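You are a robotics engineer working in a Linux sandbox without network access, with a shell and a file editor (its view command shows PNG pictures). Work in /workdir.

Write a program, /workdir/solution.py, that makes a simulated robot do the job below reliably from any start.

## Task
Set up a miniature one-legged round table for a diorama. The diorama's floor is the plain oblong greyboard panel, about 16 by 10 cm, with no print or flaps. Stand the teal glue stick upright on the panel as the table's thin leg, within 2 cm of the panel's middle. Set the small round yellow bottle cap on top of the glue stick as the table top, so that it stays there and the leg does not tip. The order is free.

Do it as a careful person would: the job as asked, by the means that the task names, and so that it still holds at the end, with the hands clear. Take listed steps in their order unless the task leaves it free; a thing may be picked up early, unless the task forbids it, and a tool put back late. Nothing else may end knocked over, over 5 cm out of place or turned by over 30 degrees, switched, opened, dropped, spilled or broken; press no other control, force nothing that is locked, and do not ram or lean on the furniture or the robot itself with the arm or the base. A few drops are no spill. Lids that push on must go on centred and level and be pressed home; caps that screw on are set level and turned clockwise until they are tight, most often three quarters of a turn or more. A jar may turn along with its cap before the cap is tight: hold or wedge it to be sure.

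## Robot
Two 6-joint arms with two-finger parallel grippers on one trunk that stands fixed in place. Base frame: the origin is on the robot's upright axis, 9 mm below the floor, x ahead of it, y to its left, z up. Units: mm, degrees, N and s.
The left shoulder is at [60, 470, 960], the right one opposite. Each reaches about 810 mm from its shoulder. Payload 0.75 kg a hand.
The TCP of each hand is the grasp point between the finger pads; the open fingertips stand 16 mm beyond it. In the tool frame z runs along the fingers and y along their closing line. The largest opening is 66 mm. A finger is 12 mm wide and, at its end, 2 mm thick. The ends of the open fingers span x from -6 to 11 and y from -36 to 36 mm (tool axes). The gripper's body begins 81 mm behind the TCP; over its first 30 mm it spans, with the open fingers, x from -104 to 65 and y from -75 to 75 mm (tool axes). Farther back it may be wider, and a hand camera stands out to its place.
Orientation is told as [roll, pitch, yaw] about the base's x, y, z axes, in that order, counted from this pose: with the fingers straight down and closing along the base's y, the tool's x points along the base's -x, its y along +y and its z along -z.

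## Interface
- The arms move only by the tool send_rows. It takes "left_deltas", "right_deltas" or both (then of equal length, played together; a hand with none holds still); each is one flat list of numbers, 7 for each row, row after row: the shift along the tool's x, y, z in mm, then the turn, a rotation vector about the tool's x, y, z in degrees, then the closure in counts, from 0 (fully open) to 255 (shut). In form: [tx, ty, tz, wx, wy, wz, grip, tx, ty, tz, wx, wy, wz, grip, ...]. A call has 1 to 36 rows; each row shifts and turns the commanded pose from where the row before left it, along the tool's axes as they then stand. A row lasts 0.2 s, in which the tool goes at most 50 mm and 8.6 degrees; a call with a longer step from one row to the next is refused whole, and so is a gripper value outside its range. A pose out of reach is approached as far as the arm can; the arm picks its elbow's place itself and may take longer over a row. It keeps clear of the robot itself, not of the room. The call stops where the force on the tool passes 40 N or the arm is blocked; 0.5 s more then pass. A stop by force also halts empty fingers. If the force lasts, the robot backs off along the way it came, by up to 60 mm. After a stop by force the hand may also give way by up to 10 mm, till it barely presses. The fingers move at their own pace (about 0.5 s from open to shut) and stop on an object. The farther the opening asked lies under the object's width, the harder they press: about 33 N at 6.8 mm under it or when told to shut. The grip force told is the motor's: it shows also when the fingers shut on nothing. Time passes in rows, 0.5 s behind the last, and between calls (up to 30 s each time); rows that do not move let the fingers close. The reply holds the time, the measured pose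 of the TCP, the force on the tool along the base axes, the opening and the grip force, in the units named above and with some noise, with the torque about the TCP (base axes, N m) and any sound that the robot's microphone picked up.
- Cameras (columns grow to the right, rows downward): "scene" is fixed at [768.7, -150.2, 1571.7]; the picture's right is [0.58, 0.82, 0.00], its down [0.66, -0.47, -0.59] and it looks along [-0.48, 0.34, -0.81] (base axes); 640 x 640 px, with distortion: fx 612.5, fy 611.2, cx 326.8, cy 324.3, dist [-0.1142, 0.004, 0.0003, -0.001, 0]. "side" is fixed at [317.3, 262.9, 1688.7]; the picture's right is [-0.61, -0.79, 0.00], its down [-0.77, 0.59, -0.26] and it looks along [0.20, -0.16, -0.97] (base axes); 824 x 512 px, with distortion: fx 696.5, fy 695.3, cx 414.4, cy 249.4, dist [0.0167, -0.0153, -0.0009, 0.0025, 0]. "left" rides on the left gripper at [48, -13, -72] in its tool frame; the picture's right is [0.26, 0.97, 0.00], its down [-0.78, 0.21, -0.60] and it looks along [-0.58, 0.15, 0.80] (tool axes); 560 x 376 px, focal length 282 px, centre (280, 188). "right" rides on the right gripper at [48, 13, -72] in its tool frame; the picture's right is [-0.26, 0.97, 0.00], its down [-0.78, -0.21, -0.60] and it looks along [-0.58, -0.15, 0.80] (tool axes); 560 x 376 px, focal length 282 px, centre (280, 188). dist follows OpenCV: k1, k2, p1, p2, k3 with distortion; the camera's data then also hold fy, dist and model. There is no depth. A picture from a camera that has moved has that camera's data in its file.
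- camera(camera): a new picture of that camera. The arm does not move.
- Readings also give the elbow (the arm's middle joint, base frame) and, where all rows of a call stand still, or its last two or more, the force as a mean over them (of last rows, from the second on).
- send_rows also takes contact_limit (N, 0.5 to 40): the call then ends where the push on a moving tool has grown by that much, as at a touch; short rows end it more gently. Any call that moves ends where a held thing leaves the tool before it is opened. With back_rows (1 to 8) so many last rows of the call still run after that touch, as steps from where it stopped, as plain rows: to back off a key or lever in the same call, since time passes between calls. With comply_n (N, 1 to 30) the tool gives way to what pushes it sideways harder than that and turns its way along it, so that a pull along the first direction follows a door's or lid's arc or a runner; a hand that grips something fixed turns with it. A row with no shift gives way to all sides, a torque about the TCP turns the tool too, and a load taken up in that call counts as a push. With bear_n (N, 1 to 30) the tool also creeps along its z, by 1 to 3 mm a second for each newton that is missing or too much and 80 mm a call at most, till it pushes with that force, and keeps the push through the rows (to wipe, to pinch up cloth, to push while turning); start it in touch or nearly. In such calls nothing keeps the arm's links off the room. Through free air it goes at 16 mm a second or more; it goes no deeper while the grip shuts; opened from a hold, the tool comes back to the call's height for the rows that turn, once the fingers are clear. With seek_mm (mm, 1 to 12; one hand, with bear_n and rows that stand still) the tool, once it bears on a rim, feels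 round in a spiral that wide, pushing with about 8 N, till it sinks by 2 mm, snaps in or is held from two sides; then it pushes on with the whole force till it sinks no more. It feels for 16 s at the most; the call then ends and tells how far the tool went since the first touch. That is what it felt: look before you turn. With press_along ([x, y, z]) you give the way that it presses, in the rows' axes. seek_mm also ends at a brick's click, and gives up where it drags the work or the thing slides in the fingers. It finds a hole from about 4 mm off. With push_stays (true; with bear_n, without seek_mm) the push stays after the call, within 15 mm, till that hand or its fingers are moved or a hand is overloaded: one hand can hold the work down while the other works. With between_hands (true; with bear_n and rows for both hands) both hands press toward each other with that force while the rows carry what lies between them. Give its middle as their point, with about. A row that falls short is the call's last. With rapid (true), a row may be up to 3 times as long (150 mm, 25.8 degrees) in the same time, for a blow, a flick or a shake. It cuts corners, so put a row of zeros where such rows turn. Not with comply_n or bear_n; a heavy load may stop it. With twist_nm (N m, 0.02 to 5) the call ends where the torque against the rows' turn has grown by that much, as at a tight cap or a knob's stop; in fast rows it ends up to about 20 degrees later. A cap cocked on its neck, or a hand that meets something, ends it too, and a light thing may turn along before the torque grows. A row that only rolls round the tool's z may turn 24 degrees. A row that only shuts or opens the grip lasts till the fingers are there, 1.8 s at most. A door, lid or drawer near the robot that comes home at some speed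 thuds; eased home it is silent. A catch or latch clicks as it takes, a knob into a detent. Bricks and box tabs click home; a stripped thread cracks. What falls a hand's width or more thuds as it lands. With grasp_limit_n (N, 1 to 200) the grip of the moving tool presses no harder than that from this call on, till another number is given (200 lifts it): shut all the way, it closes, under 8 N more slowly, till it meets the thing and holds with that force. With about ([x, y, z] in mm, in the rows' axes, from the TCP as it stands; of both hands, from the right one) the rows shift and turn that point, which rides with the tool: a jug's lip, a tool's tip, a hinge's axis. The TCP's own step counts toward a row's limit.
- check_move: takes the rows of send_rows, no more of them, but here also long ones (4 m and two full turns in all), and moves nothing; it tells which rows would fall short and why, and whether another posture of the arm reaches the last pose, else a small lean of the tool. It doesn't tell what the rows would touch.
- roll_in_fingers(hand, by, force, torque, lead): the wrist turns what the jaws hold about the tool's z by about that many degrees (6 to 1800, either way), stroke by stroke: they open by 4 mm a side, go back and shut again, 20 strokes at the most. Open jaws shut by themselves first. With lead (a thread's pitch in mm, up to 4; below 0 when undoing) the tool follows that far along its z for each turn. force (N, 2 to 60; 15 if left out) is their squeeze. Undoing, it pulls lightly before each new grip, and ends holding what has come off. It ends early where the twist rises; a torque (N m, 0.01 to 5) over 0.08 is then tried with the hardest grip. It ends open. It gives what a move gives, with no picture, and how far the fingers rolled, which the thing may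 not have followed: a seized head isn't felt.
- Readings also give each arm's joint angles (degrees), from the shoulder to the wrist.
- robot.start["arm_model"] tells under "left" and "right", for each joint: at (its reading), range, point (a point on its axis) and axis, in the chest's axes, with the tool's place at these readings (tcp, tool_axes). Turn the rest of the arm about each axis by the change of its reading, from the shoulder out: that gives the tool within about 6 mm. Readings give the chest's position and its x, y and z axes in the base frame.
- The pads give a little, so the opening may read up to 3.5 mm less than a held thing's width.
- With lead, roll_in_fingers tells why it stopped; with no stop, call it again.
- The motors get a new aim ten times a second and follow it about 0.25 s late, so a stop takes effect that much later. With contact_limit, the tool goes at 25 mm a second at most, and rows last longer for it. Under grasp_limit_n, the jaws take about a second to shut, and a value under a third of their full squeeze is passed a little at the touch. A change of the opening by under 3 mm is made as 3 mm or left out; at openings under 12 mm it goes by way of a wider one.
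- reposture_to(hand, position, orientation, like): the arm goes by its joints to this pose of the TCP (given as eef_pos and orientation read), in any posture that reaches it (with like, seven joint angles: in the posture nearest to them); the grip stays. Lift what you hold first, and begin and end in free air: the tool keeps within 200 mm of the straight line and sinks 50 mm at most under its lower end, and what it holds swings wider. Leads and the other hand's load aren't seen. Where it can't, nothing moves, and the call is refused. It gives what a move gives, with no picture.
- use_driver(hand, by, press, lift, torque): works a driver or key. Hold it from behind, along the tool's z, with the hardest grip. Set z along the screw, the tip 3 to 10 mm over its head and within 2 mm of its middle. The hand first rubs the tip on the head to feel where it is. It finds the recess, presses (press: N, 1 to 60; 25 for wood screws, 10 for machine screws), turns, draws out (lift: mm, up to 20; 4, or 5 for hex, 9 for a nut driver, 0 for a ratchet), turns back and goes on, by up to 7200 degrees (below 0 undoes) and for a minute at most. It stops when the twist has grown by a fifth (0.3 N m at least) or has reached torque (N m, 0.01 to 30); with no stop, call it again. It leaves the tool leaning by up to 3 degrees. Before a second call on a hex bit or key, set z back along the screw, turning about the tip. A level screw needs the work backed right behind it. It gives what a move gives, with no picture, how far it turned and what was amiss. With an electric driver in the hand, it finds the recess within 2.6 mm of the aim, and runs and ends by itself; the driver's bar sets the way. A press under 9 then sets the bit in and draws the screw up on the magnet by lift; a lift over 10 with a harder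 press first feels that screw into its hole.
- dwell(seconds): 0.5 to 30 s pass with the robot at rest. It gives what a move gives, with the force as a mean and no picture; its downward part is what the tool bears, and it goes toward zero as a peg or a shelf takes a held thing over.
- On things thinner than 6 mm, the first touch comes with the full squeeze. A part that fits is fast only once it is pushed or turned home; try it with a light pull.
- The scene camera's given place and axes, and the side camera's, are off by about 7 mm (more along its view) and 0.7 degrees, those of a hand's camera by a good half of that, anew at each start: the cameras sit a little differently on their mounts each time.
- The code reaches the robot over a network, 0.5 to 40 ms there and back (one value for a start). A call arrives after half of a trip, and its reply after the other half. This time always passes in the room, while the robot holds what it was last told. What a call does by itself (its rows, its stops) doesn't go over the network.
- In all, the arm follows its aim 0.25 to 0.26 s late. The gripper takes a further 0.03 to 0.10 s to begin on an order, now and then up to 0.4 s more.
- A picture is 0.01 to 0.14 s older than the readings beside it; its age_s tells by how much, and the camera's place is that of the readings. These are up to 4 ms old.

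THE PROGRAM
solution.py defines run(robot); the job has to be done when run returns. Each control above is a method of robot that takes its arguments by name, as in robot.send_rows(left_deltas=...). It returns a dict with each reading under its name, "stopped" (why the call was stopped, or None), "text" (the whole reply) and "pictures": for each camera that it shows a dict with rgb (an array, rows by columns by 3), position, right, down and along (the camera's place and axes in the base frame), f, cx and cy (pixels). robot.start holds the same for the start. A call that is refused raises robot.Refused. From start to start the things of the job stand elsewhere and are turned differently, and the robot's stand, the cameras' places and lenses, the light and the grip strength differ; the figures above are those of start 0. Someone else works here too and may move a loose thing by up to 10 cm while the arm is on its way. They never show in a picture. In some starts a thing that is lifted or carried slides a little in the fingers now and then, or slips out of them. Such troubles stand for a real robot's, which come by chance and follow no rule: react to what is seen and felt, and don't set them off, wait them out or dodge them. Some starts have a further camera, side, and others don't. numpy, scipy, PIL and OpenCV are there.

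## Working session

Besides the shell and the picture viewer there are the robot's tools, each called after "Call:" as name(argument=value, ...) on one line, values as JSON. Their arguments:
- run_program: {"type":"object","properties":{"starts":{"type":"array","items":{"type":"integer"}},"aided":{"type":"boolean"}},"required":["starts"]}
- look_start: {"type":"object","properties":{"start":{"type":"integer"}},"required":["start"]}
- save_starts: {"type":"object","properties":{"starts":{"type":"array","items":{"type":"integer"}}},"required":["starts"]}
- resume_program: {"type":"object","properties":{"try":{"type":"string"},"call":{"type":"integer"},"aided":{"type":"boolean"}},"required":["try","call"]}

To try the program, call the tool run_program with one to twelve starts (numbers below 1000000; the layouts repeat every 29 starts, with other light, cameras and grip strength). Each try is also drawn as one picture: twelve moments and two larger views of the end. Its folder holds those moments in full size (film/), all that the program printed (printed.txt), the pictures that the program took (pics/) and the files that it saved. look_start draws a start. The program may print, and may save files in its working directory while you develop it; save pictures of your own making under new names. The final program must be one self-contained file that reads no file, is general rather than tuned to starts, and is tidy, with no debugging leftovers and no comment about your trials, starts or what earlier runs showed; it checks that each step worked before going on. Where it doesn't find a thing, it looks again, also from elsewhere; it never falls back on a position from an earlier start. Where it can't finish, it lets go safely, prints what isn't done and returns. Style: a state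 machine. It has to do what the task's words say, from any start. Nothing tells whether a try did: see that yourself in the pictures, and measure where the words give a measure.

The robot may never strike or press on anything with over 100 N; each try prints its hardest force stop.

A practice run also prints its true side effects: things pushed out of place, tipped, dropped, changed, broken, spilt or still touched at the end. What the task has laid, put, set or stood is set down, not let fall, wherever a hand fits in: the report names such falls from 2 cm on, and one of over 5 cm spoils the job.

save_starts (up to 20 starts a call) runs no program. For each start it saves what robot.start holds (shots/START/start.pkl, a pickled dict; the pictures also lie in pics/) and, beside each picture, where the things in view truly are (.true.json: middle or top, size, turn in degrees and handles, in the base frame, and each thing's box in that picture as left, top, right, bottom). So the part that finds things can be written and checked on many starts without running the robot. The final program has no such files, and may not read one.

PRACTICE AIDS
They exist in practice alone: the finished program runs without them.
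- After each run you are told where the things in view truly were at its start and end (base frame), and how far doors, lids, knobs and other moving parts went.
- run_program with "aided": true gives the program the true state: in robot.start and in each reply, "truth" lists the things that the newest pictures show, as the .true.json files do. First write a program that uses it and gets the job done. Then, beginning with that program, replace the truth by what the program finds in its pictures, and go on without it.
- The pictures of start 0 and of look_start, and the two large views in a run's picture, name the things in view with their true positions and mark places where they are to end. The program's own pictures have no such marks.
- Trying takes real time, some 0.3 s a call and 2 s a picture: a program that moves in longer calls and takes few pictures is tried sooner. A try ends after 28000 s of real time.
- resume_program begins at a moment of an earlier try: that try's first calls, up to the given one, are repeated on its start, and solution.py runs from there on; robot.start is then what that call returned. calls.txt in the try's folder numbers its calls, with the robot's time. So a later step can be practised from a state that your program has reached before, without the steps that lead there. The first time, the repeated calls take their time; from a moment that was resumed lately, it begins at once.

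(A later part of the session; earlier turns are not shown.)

```bash
cd /workdir && ls dev runs | head -100 && cat dev/p0_head.py dev/dbg.py dev/p1_arm.py
```

```text
dev:
build.sh
cal.py
clut.py
col.py
cov.py
crop.py
crop2.py
crop3.py
crops.py
d.sh
dbg.py
det.py
ed.py
fr.py
fr2.py
held.py
kin.py
lag.py
lag2.py
lag3.py
lag4.py
lib.py
mk.py
mont.py
noise.py
o1.py
p0_head.py
p1_arm.py
p2_view.py
p3_things.py
p4_panel.py
p5_plan.py
p6_job.py
pan.py
pan2.py
plan.py
pm.py
probe_fine.py
probe_noise.py
probe_survey.py
reg1.py
reg2.py
show.py
taps.py
tr.py
x_seat.py

runs:
003_start4
004_start5
005_start21
006_start23
007_start36
008_start58
008_start59
008_start60
008_start61
008_start62
008_start63
008_start64
008_start65
008_start67
009_start58
009_start67
010_start58
010_start59
010_start60
010_start61
011_start58
012_start60
013_start60
014_start60
015_start58
015_start59
015_start60
016_start58
016_start59
016_start60
017_start60
"""Stand the glue stick on the greyboard panel and set the bottle cap on top of it.

The arms' readings are some degrees off, so every hand picture is tied to the other
pictures by the speckle of the bench top; that gives the hand's true pose.  The things
are measured in the same pictures, and a state machine (class Job) does the work.

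Units are mm and degrees.  A pose is a 4 x 4 matrix in the base frame.
"""
import contextlib
import itertools
from dataclasses import dataclass, replace
from enum import Enum, auto

import cv2
import numpy as np
from scipy import ndimage
from scipy.optimize import least_squares
from scipy.spatial.transform import Rotation
from scipy.stats import siegelslopes

UP = np.array([0.0, 0.0, 1.0])
FINGERS_DOWN = np.diag([-1.0, 1.0, -1.0])
FULL_GAP = 66.0
TIP_BEYOND_TCP = 16.0


class Setback(Exception):
    """A step did not work out; the job has to look again."""


# ------------------------------------------------------------------ geometry

def unit(vector):
    vector = np.asarray(vector, float)
    return vector / np.maximum(np.linalg.norm(vector, axis=-1, keepdims=True), 1e-9)


def length(vector):
    return float(np.linalg.norm(vector))


def heading(degrees):
    """The level unit vector at this angle from the base's x axis."""
    return np.array([np.cos(np.radians(degrees)), np.sin(np.radians(degrees)), 0.0])


def bearing(vector):
    return float(np.degrees(np.arctan2(vector[1], vector[0])))


def turn(rotation_vector):
    return cv2.Rodrigues(np.radians(np.asarray(rotation_vector, float)))[0]


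def turn_of(matrix):
    return Rotation.from_matrix(matrix[:3, :3]).as_rotvec(degrees=True)


def swing_between(first, second):
    """The smallest rotation that takes one unit vector to another."""
    normal = np.cross(first, second)
    return turn(unit(normal) * np.degrees(np.arctan2(length(normal), first @ second)))


def make_pose(position, axes):
    pose = np.eye(4)
    pose[:3, :3], pose[:3, 3] = axes, position
    return pose


def inverse(pose):
    return make_pose(-pose[:3, :3].T @ pose[:3, 3], pose[:3, :3].T)


def carry(pose, points):
    """Points given in the pose's own frame, in the outer frame."""
    return np.asarray(points, float) @ pose[:3, :3].T + pose[:3, 3]


def shifted(pose, shift):
    return make_pose(pose[:3, 3] + shift, pose[:3, :3])


def hand_axes(yaw, lean):
    """Tool axes with the fingers leaning from straight down toward the heading yaw."""
    return turn([0, 0, yaw]) @ turn([0, -lean, 0]) @ FINGERS_DOWN


def between(first, last, step, step_angle):
    """Poses on the straight way from first (left out) to last."""
    shift = last[:3, 3] - first[:3, 3]
    swing = turn_of(last[:3, :3] @ first[:3, :3].T)
    count = int(np.ceil(max(length(shift) / step, length(swing) / step_angle, 1)))
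    return [make_pose(first[:3, 3] + part * shift, turn(part * swing) @ first[:3, :3])
            for part in np.arange(1, count + 1) / count]


import time, pickle, traceback  #DBG
LAGS, SHOTS, TAG, TRUTH, LINES = [], [], [''], {}, []  #DBG
def dbg(*a):  #DBG
    LINES.append(' '.join(str(np.round(x, 1).tolist() if isinstance(x, (np.ndarray, float, np.floating)) else x) for x in a))  #DBG
def note_shot(job, view, reply):  #DBG
    TRUTH.update({t['name']: t for t in reply.get('truth') or []})  #DBG
    arm = job.arms.get(view.name)  #DBG
    SHOTS.append((view, reply['pictures'][view.name], dict(truth={n: TRUTH.get(n) for n in ('lid', 'glue stick', 'greyboard panel')}, tag=TAG[0], then=view.pose, mount=arm and arm.mount, joints=arm and arm.joints, gap=arm and arm.gap)))  #DBG
    if not view.fixed or not view.tied: dbg('   view', len(SHOTS) - 1, view.name, view.tied, view.info, job.bench.height, arm.offsets if arm else '')  #DBG
def versus(b, views=()):  #DBG
    if b is None: return None  #DBG
    t = TRUTH.get('lid' if b.kind is CAP else 'glue stick')  #DBG
    r = lambda x: np.round(x, 1).tolist()  #DBG
    return f"{r(b.middle)} tilt {r(b.tilt)} d {r(2 * b.radius)} h {r(b.height)} sup {r([b.support(v) for v in views])}" + (f" ERR {r(b.middle - t['centre'])} true tilt {t['tilt']} {t['size']}" if t else '')  #DBG
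def true_offset():  #DBG
    return np.subtract(TRUTH['lid']['centre'], TRUTH['glue stick']['centre']) if 'lid' in TRUTH and 'glue stick' in TRUTH else None  #DBG
def debug_run(job):  #DBG
    try: job.run()  #DBG
    finally:  #DBG
        open('debug.txt', 'w').write('\n'.join(LINES) + '\n')  #DBG
        pickle.dump(dict(height=job.bench.height, lags=LAGS, shots=[(v.name, p, v.pose, v.tied, t) for v, p, t in SHOTS]), open('log.pkl', 'wb'))  #DBG
# ------------------------------------------------------------------ the arms

SHOULDER = np.eye(6)[1]


class Kinematics:
    """One arm's joints: waist, shoulder, elbow, forearm roll, wrist pitch, wrist roll."""

    def __init__(self, model, chest):
        points = np.array(model["point"], float)
        shoulder, elbow, wrist = points[1], points[3], points[5]
        self.shoulder = shoulder + chest
        self.upper, self.fore = length(elbow - shoulder), length(wrist - elbow)
        self.hand = length(model["tcp"] - wrist)
        bend = np.degrees(np.arccos(unit(elbow - shoulder) @ unit(wrist - elbow)))
        crook = model["at"][3] - bend
        ranges = np.delete(np.array(model["range"], float), 2, axis=0)
        self.low, self.high = ranges.T + [0, crook, -crook, 0, 0, 0]

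    def links(self, joints):
        """The places of the elbow and the wrist, and the forearm's axes."""
        waist = turn([0, 0, joints[0]])
        forearm = waist @ turn([0, joints[1] + joints[2], 0])
        elbow = self.shoulder + self.upper * (waist @ turn([0, joints[1], 0]))[:, 2]
        return elbow, elbow + self.fore * forearm[:, 2], forearm

    def pose(self, joints):
        _, wrist, forearm = self.links(joints)
        axes = forearm @ turn([0, 0, joints[3]]) @ turn([0, joints[4], 0]) @ turn([0, 0, joints[5]])
        return make_pose(wrist + self.hand * axes[:, 2], axes)

    def joints(self, pose):
        """The elbow-up joints for a pose; the elbow comes out straight if it is too far."""
        wrist = pose[:3, 3] - self.hand * pose[:3, 2] - self.shoulder
        cosine = (wrist @ wrist - self.upper ** 2 - self.fore ** 2) / (2 * self.upper * self.fore)
        bend = np.arccos(np.clip(cosine, -1, 1))
        lift = np.arctan2(length(wrist[:2]), wrist[2]) - np.arctan2(
            self.fore * np.sin(bend), self.upper + self.fore * np.cos(bend))
        waist = bearing(wrist)
        rest = (turn([0, 0, waist]) @ turn([0, np.degrees(lift + bend), 0])).T @ pose[:3, :3]
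        return np.array([waist, *np.degrees([
            lift, bend, np.arctan2(rest[1, 2], rest[0, 2]),
            np.arccos(np.clip(rest[2, 2], -1, 1)), np.arctan2(rest[2, 1], -rest[2, 0])])])

    def spare(self, joints):
        """Degrees left to the nearest joint limit, straight elbow or straight wrist."""
        return min((joints - self.low).min(), (self.high - joints).min(),
                   joints[2] - 15.0, joints[4] - 8.0)

    def within_reach(self, pose):
        """The pose, drawn toward the shoulder if it would stretch the elbow too far."""
        wrist = pose[:3, 3] - self.hand * pose[:3, 2] - self.shoulder
        return shifted(pose, unit(wrist) * min(0.96 * (self.upper + self.fore) - length(wrist), 0))


class Arm:
    """Moves one hand to true poses, leading each joint by what sag and friction hold back."""

    # Leads in degrees, while a joint turns back and while it turns forward.
    FRICTION_LEADS = np.array([[-0.2, 0.06, -0.7, -0.15, -0.3, -0.3], [0.13, 0.32, 0.1, 0.19, 0.2, 0.1]])
    LEADS_PER_MM_OF_REACH = np.outer([-0.0057, -0.0013], SHOULDER)
    TIP_CORNER = np.array([8.5, 0.0, 14.7])     # midway between the corners that the camera sees
    ROWS_PER_CALL = 36

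    def __init__(self, robot, side):
        self.robot, self.side = robot, side
        self.kinematics = Kinematics(robot.start["arm_model"][side], robot.start["chest position"])
        self.take_readings(robot.start)
        self.commanded = self.read_pose
        self.closure = 0.0
        self.tension = np.zeros(6)      # -1, 1: on the verge of turning back, forward; 0: at ease
        self.offsets = np.zeros(6)      # the true joint angles less the read ones
        self.mount = np.eye(4)          # the camera in the tool frame
        self.mount_shifts = []
        self.sighting = None            # the camera's last view, with the joints as then read

    def take_readings(self, reply):
        axes = Rotation.from_euler("xyz", reply[self.side + "_orientation"], degrees=True)
        self.read_pose = make_pose(reply[self.side + "_eef_pos"], axes.as_matrix() @ FINGERS_DOWN)
        self.joints = self.kinematics.joints(self.read_pose)
        self.posture = [float(angle) for angle in reply[self.side + "_joint angles"]]
        self.gap = reply[self.side + "_finger_gap"]
        self.reply = reply  #DBG

    @property
    def pose(self):
        return self.kinematics.pose(self.joints + self.offsets)

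    def joints_for(self, pose):
        return self.kinematics.joints(pose) - self.offsets

    def note_view(self, view):
        """Take in a new view of this hand's camera; gives the camera's move since the last."""
        step = np.eye(4)
        if self.sighting:
            step = inverse(self.sighting[0].pose) @ self.pose @ self.mount
        self.sighting = view, self.joints
        told = inverse(self.read_pose) @ view.told
        if self.gap > FULL_GAP - 3:
            corners = carry(inverse(told), self.TIP_CORNER + np.outer([-0.5, 0.5], [0, self.gap, 0]))
            rays = np.array([told[:3, :3] @ view.fingertip(corner) for corner in corners])
            rays /= np.linalg.norm(rays[:, ::2], axis=1, keepdims=True)
            tips = told[:3, 3] + rays * self.gap / max(rays[1, 1] - rays[0, 1], 0.1)
            shift = self.TIP_CORNER - tips.mean(axis=0)
            if length((tips[1] - tips[0])[::2]) < 1.5 and length(shift) < 12:
                self.mount_shifts.append(shift)
            dbg('   mount', self.side, shift, length((tips[1] - tips[0])[::2]))  #DBG
        self.mount = shifted(told, np.median(self.mount_shifts or [np.zeros(3)], axis=0))
        return step

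    def correct_offsets(self):
        """Make the joint offsets agree with where the last view was truly taken from."""
        if not self.sighting:
            return
        view, joints = self.sighting
        undo = self.mount @ inverse(view.pose)

        def misfit(offsets):
            error = undo @ self.kinematics.pose(joints + offsets)
            return np.r_[error[:3, 3] / 0.02, turn_of(error) / 0.01, offsets / 2]
        self.offsets = least_squares(misfit, self.offsets, method="lm").x

    def accept(self, reply):
        self.take_readings(reply)
        if reply["stopped"]:
            self.commanded = self.read_pose
            dbg('STOP', reply['text'][:400])  #DBG
            raise Setback("the %s arm was stopped (%s)" % (self.side, reply["stopped"]))

    def rise_afresh(self, rise):
        """Go straight up to a pose given outright, so that the commanded pose is known again."""
        pose = self.kinematics.within_reach(shifted(self.read_pose, UP * rise))
        angles = Rotation.from_matrix(pose[:3, :3] @ FINGERS_DOWN).as_euler("xyz", degrees=True)
        try:
            reply = self.robot.reposture_to(hand=self.side, position=pose[:3, 3].tolist(),
                                            orientation=angles.tolist(), like=self.posture)
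        except self.robot.Refused:
            dbg('REFUSED reposture')  #DBG
            return self.send([pose])
        self.commanded = pose
        self.accept(reply)

    def send(self, poses, **options):
        """Play commanded poses, each in one row where the limits of a row allow it."""
        rows = []
        for goal in poses:
            for pose in between(self.commanded, goal, 48, 8.3):
                step = inverse(self.commanded) @ pose
                rows.append([*step[:3, 3], *turn_of(step), self.closure])
                self.commanded = pose
        for first in range(0, len(rows), self.ROWS_PER_CALL):
            deltas = np.ravel(rows[first:first + self.ROWS_PER_CALL]).tolist()
            self.accept(self.robot.send_rows(**{self.side + "_deltas": deltas}, **options))

    def leads(self, joints):
        reach = length((self.kinematics.links(joints)[1] - self.kinematics.shoulder)[:2])
        return self.FRICTION_LEADS + self.LEADS_PER_MM_OF_REACH * reach

    def follow(self, path):
        """Go through joint sets, one a row."""
        last = self.joints
        lead, poses = self.kinematics.joints(self.commanded) - last, []
        least_spare = min(self.kinematics.spare(last), 0) - 6
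        for joints in path:
            if self.kinematics.spare(joints) < least_spare:
                raise Setback("the way is out of the %s arm's reach" % self.side)
            step, last = joints - last, joints
            share = np.clip(np.abs(step) / 0.15, 0, 1)
            lead += share * (np.choose(step > 0, self.leads(joints)) - lead)
            self.tension += share * (np.sign(step) - self.tension)
            poses.append(self.kinematics.pose(joints + lead))
        self.send(poses + poses[-1:])
        LAGS.append((self.side, self.joints, self.tension * 1, last + lead - self.joints, last - self.joints, True))  #DBG

    def nudge(self, angles, tension):
        """Turn joints by small angles, and take up or let off their friction as tension says."""
        change = angles + (tension - self.tension) * np.diff(self.leads(self.joints), axis=0)[0] * 0.4
        self.tension = np.array(tension, float)
        self.send([self.kinematics.pose(self.kinematics.joints(self.commanded) + change)])

    def move(self, *goals, step=25.0):
        """Go in straight lines through true poses, step mm a row."""
        poses = [self.pose]
        for goal in goals:
            poses += between(poses[-1], goal, step, 7.0)
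        self.follow([self.joints_for(pose) for pose in poses[1:]])
        dbg('   move', self.side, goals[-1][:3, 3], 'miss', self.pose[:3, 3] - goals[-1][:3, 3], turn_of(self.pose @ inverse(goals[-1])), 'F', np.linalg.norm(self.reply[self.side + '_ft_force']), 'q', self.joints.round())  #DBG

    def sweep_to(self, goal):
        """Poses on the straight way to the goal, turning as the joints' limits allow."""
        first, last = self.joints + self.offsets, self.kinematics.joints(goal)
        count = 2 + int(max(length((goal - self.pose)[:3, 3]) / 22, np.abs(last - first).max() / 6))
        return [make_pose(position, self.kinematics.pose(joints)[:3, :3]) for position, joints in
                zip(np.linspace(self.pose[:3, 3], goal[:3, 3], count), np.linspace(first, last, count))]

    def levers(self, point):
        """How far a point of the tool goes for a degree of the waist, shoulder and elbow."""
        places = [carry(self.kinematics.pose(self.joints + self.offsets + step), point)
                  for step in np.eye(6)[:3] * 0.01]
        return (places - carry(self.pose, point)).T / 0.01

    def line_up(self, point, target, relax=True):
        """Creep with waist and elbow until the shoulder alone can take a point to the target.

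        Gives the miss that is left.
        """
        for _ in range(40):
            levers = self.levers(point)
            angles = np.linalg.solve(levers, target - carry(self.pose, point)) * [1, 0, 1]
            miss = np.abs(angles) * np.linalg.norm(levers[:2], axis=0)
            dbg('   creep', miss * np.sign(angles), carry(self.pose, point)[2] - target[2])  #DBG
            ways = np.pad(np.sign(angles) * (miss > 0.42), (0, 3))
            tension = ways + SHOULDER if relax else np.where(ways, ways, self.tension)
            if not ways.any() and (tension == self.tension).all():
                break
            self.nudge(ways * np.pad(0.5 * np.abs(angles), (0, 3)).clip(0.04, 0.25), tension)
        return length(miss)

    def sink(self, point, depth):
        """Lower a point of the tool by the shoulder alone, so that no other joint stirs."""
        self.nudge(SHOULDER * depth / -self.levers(point)[2, 1], np.where(SHOULDER, np.sign(depth), self.tension))

    def aim_gap(self, gap):
        """Let the fingers go to this opening along with the next move."""
        self.closure = 255.0 * (1 - min(gap, FULL_GAP) / FULL_GAP)

    def set_gap(self, gap, force=200.0):
        """Move the fingers, with the joints first eased so that the jolt cannot shift them."""
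        self.nudge(0, np.zeros(6))
        self.aim_gap(gap)
        self.send([self.commanded] * 4, grasp_limit_n=force)
```

```bash
cd /workdir && cat dev/p2_view.py dev/p3_things.py
```

```text
# ------------------------------------------------------------------ pictures and the bench

def blur(image, sigma):
    return cv2.GaussianBlur(image, (0, 0), sigma)


def disc(radius):
    return cv2.getStructuringElement(cv2.MORPH_ELLIPSE, (2 * radius + 1, 2 * radius + 1))


def sample(image, pixels):
    """The image's values at a two-dimensional array of (column, row) places; 0 outside."""
    return cv2.remap(image, pixels.astype(np.float32), None, cv2.INTER_LINEAR)


def level_grid(low, high, cell, height):
    x, y = np.mgrid[low[0]:high[0]:cell, low[1]:high[1]:cell]
    return np.dstack([x, y, np.full_like(x, height)])


class View:
    """One picture, its colours scaled to the bench's white, and its camera's pose."""

    def __init__(self, name, picture):
        self.name = name
        self.fixed = name not in ("left", "right")
        axes = np.array([picture["right"], picture["down"], picture["along"]], float).T
        self.told = make_pose(picture["position"], Rotation.from_matrix(axes).as_matrix())
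        self.pose = self.told
        self.focal = np.array([picture["f"], picture.get("fy", picture["f"])], float)
        self.centre = np.array([picture["cx"], picture["cy"]], float) - 0.5
        self.distortion = np.array(picture.get("dist", [0] * 5), float)
        rgb = np.asarray(picture["rgb"], np.float32)
        grey = rgb.mean(axis=2)
        self.rgb = rgb / np.median(rgb[grey >= 0.7 * np.percentile(grey, 95)], axis=0).clip(1)
        self.grey = self.rgb.mean(axis=2)
        self.soft = blur(self.rgb, 1.0)
        pale = self.soft.min(axis=2) > np.maximum(0.33, 0.5 * self.soft.max(axis=2))
        self.pale = cv2.erode(pale.astype(np.float32), disc(3))
        red, green, blue = np.moveaxis(self.soft, 2, 0)
        cool = np.minimum(green, blue) * (blue < 1.45 * green)
        teal = cool > 1.3 * red + 0.03
        teal = ndimage.binary_propagation(teal, mask=teal | (cool > 1.15 * red + 0.022) & (red < 0.5))
        yellow = (blue < 0.7 * green - 0.025) & (green > 0.74 * red) & (green < 1.1 * red)
        dark = (self.soft.max(axis=2) < 0.3) & ~teal & ~yellow
        self.masks = {"teal": np.uint8(teal), "yellow": np.uint8(yellow), "dark": np.uint8(dark)}
        self.outlines = {"teal": self.outline("teal", 0), "yellow": self.outline("yellow", 2)}
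        self.tied = False
        self.info = []  #DBG

    def outline(self, colour, lacking):
        """Exact edge points of one colour's patches, left out where something may hide them."""
        mask = cv2.morphologyEx(self.masks[colour], cv2.MORPH_CLOSE, disc(1))
        contours = cv2.findContours(mask, cv2.RETR_EXTERNAL, cv2.CHAIN_APPROX_NONE)[0]
        points = np.concatenate([[[0, 0]]] + [c[:, 0] for c in contours if len(c) > 12])
        slope_down, slope_right = np.gradient(blur(np.float32(mask), 1.5))
        outward = -unit(np.dstack([slope_right, slope_down])[points[:, 1], points[:, 0]])
        offsets = np.arange(-4, 5.1, 0.5)
        lines = points[:, None] + offsets[:, None] * outward[:, None]
        profile = sample(self.soft[..., lacking].copy(), lines)
        rise = np.maximum(profile[:, 2:] - profile[:, :-2], 0)
        peak = np.maximum(rise - 0.6 * rise.max(axis=1, keepdims=True), 1e-9)
        points = points + outward * (peak @ offsets[1:-1] / peak.sum(axis=1))[:, None]
        hiding = self.masks["yellow"] if self.fixed else self.masks["yellow"] | self.masks["dark"]
        clear = sample(1 - hiding, lines[:, -3:]).all(axis=1)
        return points[clear & (rise.max(axis=1) > 0.02)]

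    def patches(self, colour):
        """The middle and the area of each patch of one colour."""
        _, _, stats, middles = cv2.connectedComponentsWithStats(self.masks[colour])
        return [(m, area) for m, area in zip(middles[1:], stats[1:, cv2.CC_STAT_AREA]) if area >= 30]

    def fingertip(self, expected):
        """The direction of a finger's outermost corner near an expected one, in camera axes."""
        near = expected[:2] / expected[2] * self.focal + self.centre
        window = cv2.circle(np.zeros(self.grey.shape, np.uint8), np.intp(near), 45, 1, -1)
        labels = cv2.connectedComponents(window * (self.soft.max(axis=2) < 0.4))[1]
        finger = np.bincount(labels.ravel(), minlength=2)[1:].argmax() + 1
        pixels = np.r_[np.argwhere(labels == finger)[:, ::-1], [[0, 9999]]]
        corner = pixels[np.argmin(pixels @ [0.5 * np.sign(expected[0]), 1])]
        return np.r_[(corner - self.centre) / self.focal, 1]

    def marked(self, colour, points):
        return sample(self.masks[colour], self.project(np.reshape(points, (1, -1, 3))))[0] > 0

    @property
    def eye(self):
        return self.pose[:3, 3]

    def project(self, points):
        local = (points - self.eye) @ self.pose[:3, :3]
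        depth = np.maximum(local[..., 2], 1e-3)
        x, y = local[..., 0] / depth, local[..., 1] / depth
        if self.distortion.any():
            k1, k2, p1, p2, k3 = self.distortion
            x, y = np.clip(x, -3, 3), np.clip(y, -3, 3)
            r2 = np.minimum(x * x + y * y, 1.2)
            gain = 1 + r2 * (k1 + r2 * (k2 + r2 * k3))
            x, y = (x * gain + 2 * p1 * x * y + p2 * (r2 + 2 * x * x),
                    y * gain + 2 * p2 * x * y + p1 * (r2 + 2 * y * y))
        return np.clip(np.stack([x, y], axis=-1) * self.focal + self.centre, -9999, 9999)

    def shows(self, points, margin=0):
        pixels = self.project(points)
        return ((pixels >= margin) & (pixels <= np.array(self.grey.shape[::-1]) - 1 - margin)).all(-1)

    def rays(self, pixels):
        """Unit directions in the base frame through these pixels."""
        flat = ((np.asarray(pixels, float) - self.centre) / self.focal).reshape(-1, 1, 2)
        flat = cv2.undistortPoints(flat, np.eye(3), self.distortion)[:, 0]
        return unit(np.c_[flat, np.ones(len(flat))]) @ self.pose[:3, :3].T

    def at_height(self, pixels, height):
        rays = self.rays(pixels)
        return self.eye + rays * ((height - self.eye[2]) / np.minimum(rays[:, 2:], -0.02))

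    def grain(self, points):
        """About how many mm of a level surface one pixel covers at these points."""
        offset = points - self.eye
        slant = np.linalg.norm(offset, axis=-1) / np.maximum(-offset[..., 2], 1)
        return np.abs(offset @ self.pose[:3, 2]) / self.focal[0] * slant ** 0.75

    def bench_points(self, height):
        """A loose raster of the points where this picture may show the bench top."""
        rows, columns = np.nonzero(self.pale[::12, ::12])
        pixels = np.r_[np.c_[columns, rows] * 12, [self.centre]]
        points = self.at_height(pixels, height)
        return points[self.grain(points) < 4.0]

    def speckle(self, grid, cell, contrast=0.025):
        """The fine pattern of the pale surfaces on a level grid, and where it is valid."""
        pixels, grain = self.project(grid), self.grain(grid)
        valid = ((sample(self.pale, pixels) > 0.99) & (grain < 3 * cell)).astype(np.float32)
        shade = np.log(self.grey + 0.03)
        coarse = np.clip(cell / grain / 1.5 - 0.6, 0, 1).astype(np.float32)
        shade = coarse * sample(blur(shade, 1.2), pixels) + (1 - coarse) * sample(shade, pixels)
        fine, wide = (blur(shade * valid, s) / (blur(valid, s) + 1e-6) for s in (1.0, 4.0))
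        return np.tanh((fine - wide) / contrast) * valid, valid


def match_patches(first, second, size, reach):
    """Where patches of one speckle image lie in another: places, shifts and weights."""
    (image, valid), (other, other_valid) = first, second
    other = np.pad(other, reach)
    covered = cv2.blur(valid * cv2.dilate(other_valid, np.ones((reach, reach))), (size, size)) > 0.65
    places, shifts, weights = [], [], []
    for row in range(0, image.shape[0] - size, size // 2):
        for column in range(0, image.shape[1] - size, size // 2):
            if not covered[row + size // 2, column + size // 2]:
                continue
            patch = image[row:row + size, column:column + size]
            window = other[row:row + size + 2 * reach, column:column + size + 2 * reach]
            likeness = cv2.matchTemplate(window, patch, cv2.TM_CCORR_NORMED)
            _, best, _, (c, r) = cv2.minMaxLoc(likeness)
            if best < 0.45 or min(r, c) == 0 or max(r, c) == 2 * reach:
                continue
            near = likeness[r - 1:r + 2, c - 1:c + 2]
            mixed = (near[0, 2] + near[2, 0] - near[0, 0] - near[2, 2]) / 4
            sharpness = np.array([[2 * best - near[0, 1] - near[2, 1], mixed],
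                                  [mixed, 2 * best - near[1, 0] - near[1, 2]]])
            if np.linalg.eigvalsh(sharpness)[0] < 0.02:
                continue
            slope = np.array([near[2, 1] - near[0, 1], near[1, 2] - near[1, 0]]) / 2
            places.append(np.array([row, column]) + ndimage.center_of_mass(patch ** 2))
            shifts.append(np.array([r, c]) - reach + np.linalg.solve(sharpness, slope))
            weights.append(np.linalg.cholesky(sharpness * 25 * best / (1.1 - best)).T)
    return np.reshape(places, (-1, 2)), np.reshape(shifts, (-1, 2)), np.reshape(weights, (-1, 2, 2))


class Tie:
    """Spots of the bench top that two views both show."""

    def __init__(self, view, other, points, other_points, weights):
        self.views = (view, other)
        self.rays = carry(inverse(view.pose), points)
        self.other_rays = carry(inverse(other.pose), other_points)
        self.weights = weights * (view.eye[2] - points[0, 2])

    def misfit(self, height, pose, other_pose):
        def spots(camera, rays):
            rays = rays @ camera[:3, :3].T
            return camera[:2, 3] + rays[:, :2] * ((height - camera[2, 3]) / rays[:, 2:])
        apart = spots(pose, self.rays) - spots(other_pose, self.other_rays)
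        return np.einsum("nij,nj->ni", self.weights, apart / (pose[2, 3] - height))

    def trust(self, misfit):
        return 1 / np.sqrt(1 + (misfit ** 2).sum(axis=1, keepdims=True) / 1.5) ** 1.5

    def agreeing(self, height):
        misfit = self.misfit(height, *(view.pose for view in self.views))
        return int((np.linalg.norm(misfit, axis=1) < 2).sum())


class Expectation:
    """A camera's expected pose: in the base frame, or else as seen from a second view."""

    def __init__(self, views, pose, shift, angle):
        self.views, self.undo = views, inverse(pose)
        self.spread = np.array([[shift] * 3, [angle] * 3])

    def misfit(self, _, pose, origin=np.eye(4)):
        error = self.undo @ inverse(origin) @ pose
        angles = np.degrees(cv2.Rodrigues(error[:3, :3])[0][:, 0])
        return np.array([error[:3, 3], angles]) / self.spread

    def trust(self, _):
        return 1.0


class Bench:
    """The bench top's height and the true poses of all pictures, adjusted together."""

    ADJUSTED = 20       # so many of the newest views stay free

    def __init__(self, height):
        self.height = height
        self.views, self.links = [], []

    def last_view(self, name):
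        return next((view for view in reversed(self.views) if view.name == name), None)

    def add(self, view, step=np.eye(4)):
        """Find a view's true pose; step is its camera's move since its last picture."""
        last, travel = self.last_view(view.name), length(step[:3, 3]) + 3 * length(turn_of(step))
        if last is None:
            spread = (5.0, 0.45) if view.fixed else (7.0, 3.0)
            self.links.append(Expectation((view,), view.told, *spread))
        else:
            spread = (0.02, 0.002) if view.fixed else (0.4 + 0.012 * travel, 0.1 + 0.002 * travel)
            self.links.append(Expectation((view, last), step, *spread))
            view.pose = last.pose @ step
        known = last is not None and last.tied
        others = [] if known and view.fixed else self.partners(view)
        self.views.append(view)
        if others:
            self.register(view, others, widely=not known or travel > 60)
        view.tied = view.tied or (known and travel < 150)
        return view

    def register(self, view, others, widely):
        free = self.views[-self.ADJUSTED:]
        before = self.height, [other.pose for other in free]
        if widely:
            self.adjust([view], self.rough_ties(view, others[:3]))
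        for reach, adjusted in ((7, [view]), (3, free)):
            ties = list(filter(None, (self.tie(view, other, reach) for other in others)))
            self.adjust(adjusted, ties)
        good = [tie for tie in ties if tie.agreeing(self.height) >= max(8, 0.5 * len(tie.rays))]
        view.info = [(self.views.index(t.views[1]), t.agreeing(self.height), len(t.rays)) for t in ties]  #DBG
        self.links += good
        for tie in good:
            tie.views[0].tied = tie.views[1].tied = True
        if not good:
            self.height = before[0]
            for other, pose in zip(free, before[1]):
                other.pose = pose
        elif len(good) < len(ties):
            self.adjust(free)

    def partners(self, view):
        """The earlier views that show this view's part of the bench best, from different places."""
        points = view.bench_points(self.height)
        if len(points) < 20:
            return []

        def worth(other):
            seen = sample(other.pale, other.project(points[None]))[0]
            return float(np.mean(seen / np.maximum(other.grain(points), 0.8 + view.grain(points) / 2)))
        others = [other for other in self.views if not (view.fixed and other.name == view.name)]
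        chosen = []
        for other in sorted([o for o in others if o.tied] or others, key=worth, reverse=True):
            if all(length(other.eye - taken.eye) > 45 for taken in chosen):
                chosen.append(other)
        if chosen and not chosen[0].tied:
            return chosen[:1]
        return chosen[:3] + [other for other in chosen[3:] if other.fixed][:1]

    def matches(self, view, other, cell, size, reach):
        points = view.bench_points(self.height)
        points = points[(view.grain(points) < 3 * cell) & other.shows(points, -30)]
        if len(points) < 20:
            return np.zeros((0, 3)), np.zeros((0, 3)), np.zeros((0, 2, 2))
        margin = (reach + 6) * cell
        grid = level_grid(points.min(0) - margin, points.max(0) + margin, cell, self.height)
        places, shifts, weights = match_patches(
            view.speckle(grid, cell), other.speckle(grid, cell), size, reach)
        here, there = (grid[0, 0] + np.pad(p * cell, ((0, 0), (0, 1))) for p in (places, places + shifts))
        return here, there, weights / cell

    def tie(self, view, other, reach):
        above = max(view.eye[2], other.eye[2]) - self.height
        here, there, weights = self.matches(view, other, np.clip(above / 220, 0.7, 1.4), 26, reach)
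        return Tie(view, other, here, there, weights) if len(here) >= 8 else None

    def rough_ties(self, view, others):
        """Ties from a wide search, cut down to the matches that agree with each other."""
        cell = np.clip((view.eye[2] - self.height) / 160, 1.2, 2.0)
        ties = []
        for other in others:
            here, there, weights = self.matches(view, other, cell, 28, 40)
            if len(here) < 8:
                continue
            _, agree = cv2.estimateAffine2D(here[:, :2].copy(), there[:, :2].copy(),
                                            ransacReprojThreshold=2.5 * cell, maxIters=5000)
            agree = agree[:, 0] > 0
            if agree.sum() >= max(8, 0.2 * len(here)):
                ties.append(Tie(view, other, here[agree], there[agree], weights[agree] / 2))
        return ties

    def adjust(self, free, trial_ties=()):
        """Gauss-Newton steps on the free views' poses and, if all views are free, the height."""
        slots = {id(view): 6 * index for index, view in enumerate(free)}
        links = [link for link in [*self.links, *trial_ties] if any(id(v) in slots for v in link.views)]

        def nudged(pose, change):
            return make_pose(pose[:3, 3] + change[:3], turn(change[3:]) @ pose[:3, :3])
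        for round_ in range(12):
            normal, pull = np.eye(6 * len(free) + 1) * 1e-6, np.zeros(6 * len(free) + 1)
            normal[-1, -1] = 1e-4 if len(free) == len(self.views) else 1e12
            for link in links:
                poses = [view.pose for view in link.views]
                misfit = link.misfit(self.height, *poses)
                trust = 1.0 if len(free) == 1 and round_ == 0 else link.trust(misfit)
                columns, changed = [-1], [link.misfit(self.height + 1e-3, *poses)]
                for index, view in enumerate(link.views):
                    for axis in range(6 * (id(view) in slots)):
                        moved = list(poses)
                        moved[index] = nudged(view.pose, np.eye(6)[axis] * 1e-3)
                        columns.append(slots[id(view)] + axis)
                        changed.append(link.misfit(self.height, *moved))
                slopes = ((np.array(changed) - misfit) * trust).reshape(len(columns), -1) / 1e-3
                normal[np.ix_(columns, columns)] += slopes @ slopes.T
                pull[columns] -= slopes @ (misfit * trust).ravel()
            change = np.linalg.solve(normal, pull)
            self.height += change[-1]
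            for view in free:
                view.pose = nudged(view.pose, change[slots[id(view)]:][:6])
            if np.abs(change).max() < 0.05 and round_ > 0:
                break


# ------------------------------------------------------------------ the stick and the cap

ROUND = np.array([heading(angle)[:2] for angle in range(0, 360, 8)]) * 1.0016


def across(axis):
    """Two unit vectors at right angles to the axis; the first is level if the axis is."""
    first = unit(np.cross(UP if abs(axis[2]) < 0.7 else [0, 1, 0], axis))
    return np.array([first, np.cross(axis, first)])


def hull_distance(corners, pixels):
    """How far pixels lie outside the convex hull of the corners (below 0: inside)."""
    hull = corners[cv2.convexHull(np.float32(corners), returnPoints=False)[:, 0]]
    outward = unit(np.roll(hull, -1, axis=0) - hull) @ [[0, -1], [1, 0]]
    return (pixels @ outward.T - (hull * outward).sum(axis=1)).max(axis=1)


@dataclass(frozen=True)
class Kind:
    name: str
    colour: str
    bands: tuple        # the coloured stretches, as parts of the height; the widest first
    rounding: float     # of the top edge
    radius: float       # usual size, the first guess for the measured one
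    height: float
    grip_part: float    # where it is gripped, as a part of the height
    grip_force: float


STICK = Kind("glue stick", "teal", ((0.62, 1.0), (0.175, 0.205)), 3.0, 12.3, 96.0, 0.77, 22.0)
CAP = Kind("bottle cap", "yellow", ((0.0, 1.0),), 1.5, 15.6, 12.5, 0.5, 18.0)


@dataclass(frozen=True)
class Cylinder:
    kind: Kind
    middle: np.ndarray
    axis: np.ndarray    # from the foot to the top
    radius: float
    height: float
    size_doubt: float = 0.06

    def at(self, part):
        return self.middle + np.multiply.outer((np.asarray(part) - 0.5) * self.height, self.axis)

    @property
    def foot(self):
        return self.at(0.0)

    @property
    def top(self):
        return self.at(1.0)

    @property
    def tilt(self):
        return float(np.degrees(np.arccos(np.clip(self.axis[2], -1, 1))))

    @property
    def lying(self):
        return self.tilt > 60

    @property
    def lowest(self):
        drop = abs(self.axis[2]) * self.height / 2 + length(self.axis[:2]) * self.radius
        return self.middle[2] - drop

    def moved(self, pose):
        return replace(self, middle=carry(pose, self.middle), axis=pose[:3, :3] @ self.axis)

    def outline_distance(self, view, pixels):
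        """How far pixels lie outside the coloured parts as this view would show them."""
        ring, edge = ROUND @ across(self.axis), self.kind.rounding
        eye_part = (view.eye - self.foot) @ self.axis / self.height
        distances = []
        for low, high in self.kind.bands:
            circles = [(low, 0), (high, 0)] if high < 1 else [(low, 0)] + [
                (1 - edge * (1 - np.sin(a)) / self.height, edge * (1 - np.cos(a)))
                for a in np.radians([0, 30, 60, 90])]
            circles = [view.project(self.at(part) + ring * (self.radius - less)) for part, less in circles]
            distance = hull_distance(np.concatenate(circles), pixels)
            if eye_part < low and low > 0:
                distance = np.maximum(distance, -hull_distance(circles[0], pixels))
            if eye_part > high and high < 1:
                distance = np.maximum(distance, -hull_distance(circles[-1], pixels))
            distances.append(distance)
        return np.min(distances, axis=0)

    def pixels_per_mm(self, view):
        return view.focal[0] / max((self.middle - view.eye) @ view.pose[:3, 2], 40.0)

    def support(self, view):
        """From -1 (the view shows that it is not there) to 1 (its whole outline is there)."""
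        low, high = self.kind.bands[0]
        core = self.at(np.linspace(low, high, 5)[1:-1])
        sideways = unit(np.cross(self.axis, self.middle - view.eye)) * self.radius * 0.6
        core = np.concatenate([core, core + sideways, core - sideways])
        hidden = ~view.shows(core, 2) | view.marked("dark", core) | view.marked("yellow", core)
        wrong = ~hidden & ~view.marked(self.kind.colour, core)
        scale = self.pixels_per_mm(view)
        distance = self.outline_distance(view, view.outlines[self.kind.colour])
        around = (5.6 * self.radius + (high - low) * self.height) * scale
        return min((np.abs(distance) < 1 + 0.7 * scale).sum() / around, 1.0) - wrong.mean()

    def evidence(self, views):
        return sum(self.support(view) for view in views)

    def silhouette(self, view):
        """The corners of the whole thing's outline in a view, with a little to spare."""
        rim = ROUND @ across(self.axis) * (self.radius + 3)
        return cv2.convexHull(np.int32(view.project(np.r_[self.at(-0.03) + rim, self.at(1.03) + rim])))

    def fit(self, views, shifts, swings, reach, size=0.0):
        """Fit to the outlines within reach mm.  It may be off by about each of the shifts,
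        by each of the swings (rotation vectors about where it is gripped) and in its size.
        """
        shifts, swings = np.reshape(shifts, (-1, 3)), np.reshape(swings, (-1, 3))
        pivot = self.at(self.kind.grip_part)

        def changed(amounts):
            growth, shift, swing = np.split(amounts, [2, 2 + len(shifts)])
            radius, height = np.exp(growth * size) * (self.radius, self.height)
            grown, axes = replace(self, radius=radius, height=height), turn(swing @ swings)
            shift = shift @ shifts + UP * (self.lowest - grown.lowest)
            return grown.moved(make_pose(pivot + shift - axes @ pivot, axes))

        def misfit(amounts, chosen):
            body, parts = changed(amounts), [amounts]
            for view, pixels, soft in chosen:
                distance = body.outline_distance(view, pixels)
                eased = np.sign(distance) * soft * np.sqrt(np.log1p((distance / soft) ** 2))
                parts.append(eased * min(1.0, 6 / np.sqrt(len(pixels))))
            return np.concatenate(parts)

        amounts = np.zeros(2 + len(shifts) + len(swings))
        for near in (reach, reach / 2, 1.0):
            body, chosen = changed(amounts), []
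            for view in views:
                pixels, limit = view.outlines[self.kind.colour], 2 + near * body.pixels_per_mm(view)
                pixels = pixels[np.abs(body.outline_distance(view, pixels)) < limit]
                if len(pixels) >= 8:
                    chosen.append((view, pixels, limit / 5))
            amounts = least_squares(misfit, amounts, args=(chosen,), max_nfev=20, ftol=1e-4).x
        return changed(amounts)

    def fit_resting(self, views, reach=10.0):
        """Fit a thing that stands or lies on a level top."""
        return self.fit(views, 20 * np.eye(3)[:2], [20 * UP] * self.lying, reach, self.size_doubt)

    def fit_perched(self, views):
        """Fit a thing that may sit at any height and tilt."""
        return self.fit(views, 10 * np.eye(3), 25 * np.eye(3)[:2], 10.0)

    def fit_held(self, views, tool_axes):
        """Fit a thing that can only slide and pivot between the fingers."""
        return self.fit(views, (tool_axes * [4, 1, 4]).T, (tool_axes * [0.5, 4, 0.5]).T, 12.0)


def guesses(like, view, level):
    """Ways in which a thing like this one could rest on the bench to give the view's patches."""
    low, high = like.kind.bands[0]
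    for pixel, area in view.patches(like.kind.colour):
        spot = view.at_height([pixel], level + like.height * (low + high) / 2)[0]
        standing = replace(like, middle=np.r_[spot[:2], level + like.height / 2], axis=UP)
        if not 0.3 < area / (np.pi * (like.radius * standing.pixels_per_mm(view)) ** 2) < 5:
            continue
        yield [standing]
        if like.kind is STICK:
            spot = view.at_height([pixel], level + like.radius)[0]
            yield [replace(like, middle=spot - axis * like.height * (low + high - 1) / 2, axis=axis)
                   for axis in map(heading, range(0, 360, 10))]


def ring_shows(stick, views):
    """How much more teal the stick's thin ring looks than the white on both sides of it."""
    total = 0.0
    for view in views:
        points = stick.at(np.linspace(-0.1, 0.45, 23))
        toward = view.eye - points
        points = points + unit(toward - np.outer(toward @ stick.axis, stick.axis)) * stick.radius
        red, green, blue = sample(view.soft, view.project(points[None]))[0].T
        teal = np.maximum(np.minimum(green, blue) - red, -0.02)
        total += max((teal[4:-4] - np.maximum(teal[:-8], teal[8:])).max(), 0)
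    return total


def find_cylinder(like, views, level):
    """The best supported resting place of the stick or the cap, or None."""
    def merit(body):
        ring = 5 * ring_shows(body, views) if body.kind is STICK else 0
        return body.evidence(views) + ring

    rough = [max(group, key=merit) for view in views for group in guesses(like, view, level)]
    rough = sorted((body for body in rough if 150 < body.middle[0] < 950), key=merit, reverse=True)
    found = [body.fit_resting(views) for body in rough[:5]]
    found = [body for body in found if abs(np.log(body.radius / like.kind.radius)) < 0.2
             and body.evidence(views) > 0.9]
    return max(found, key=merit, default=None)
```

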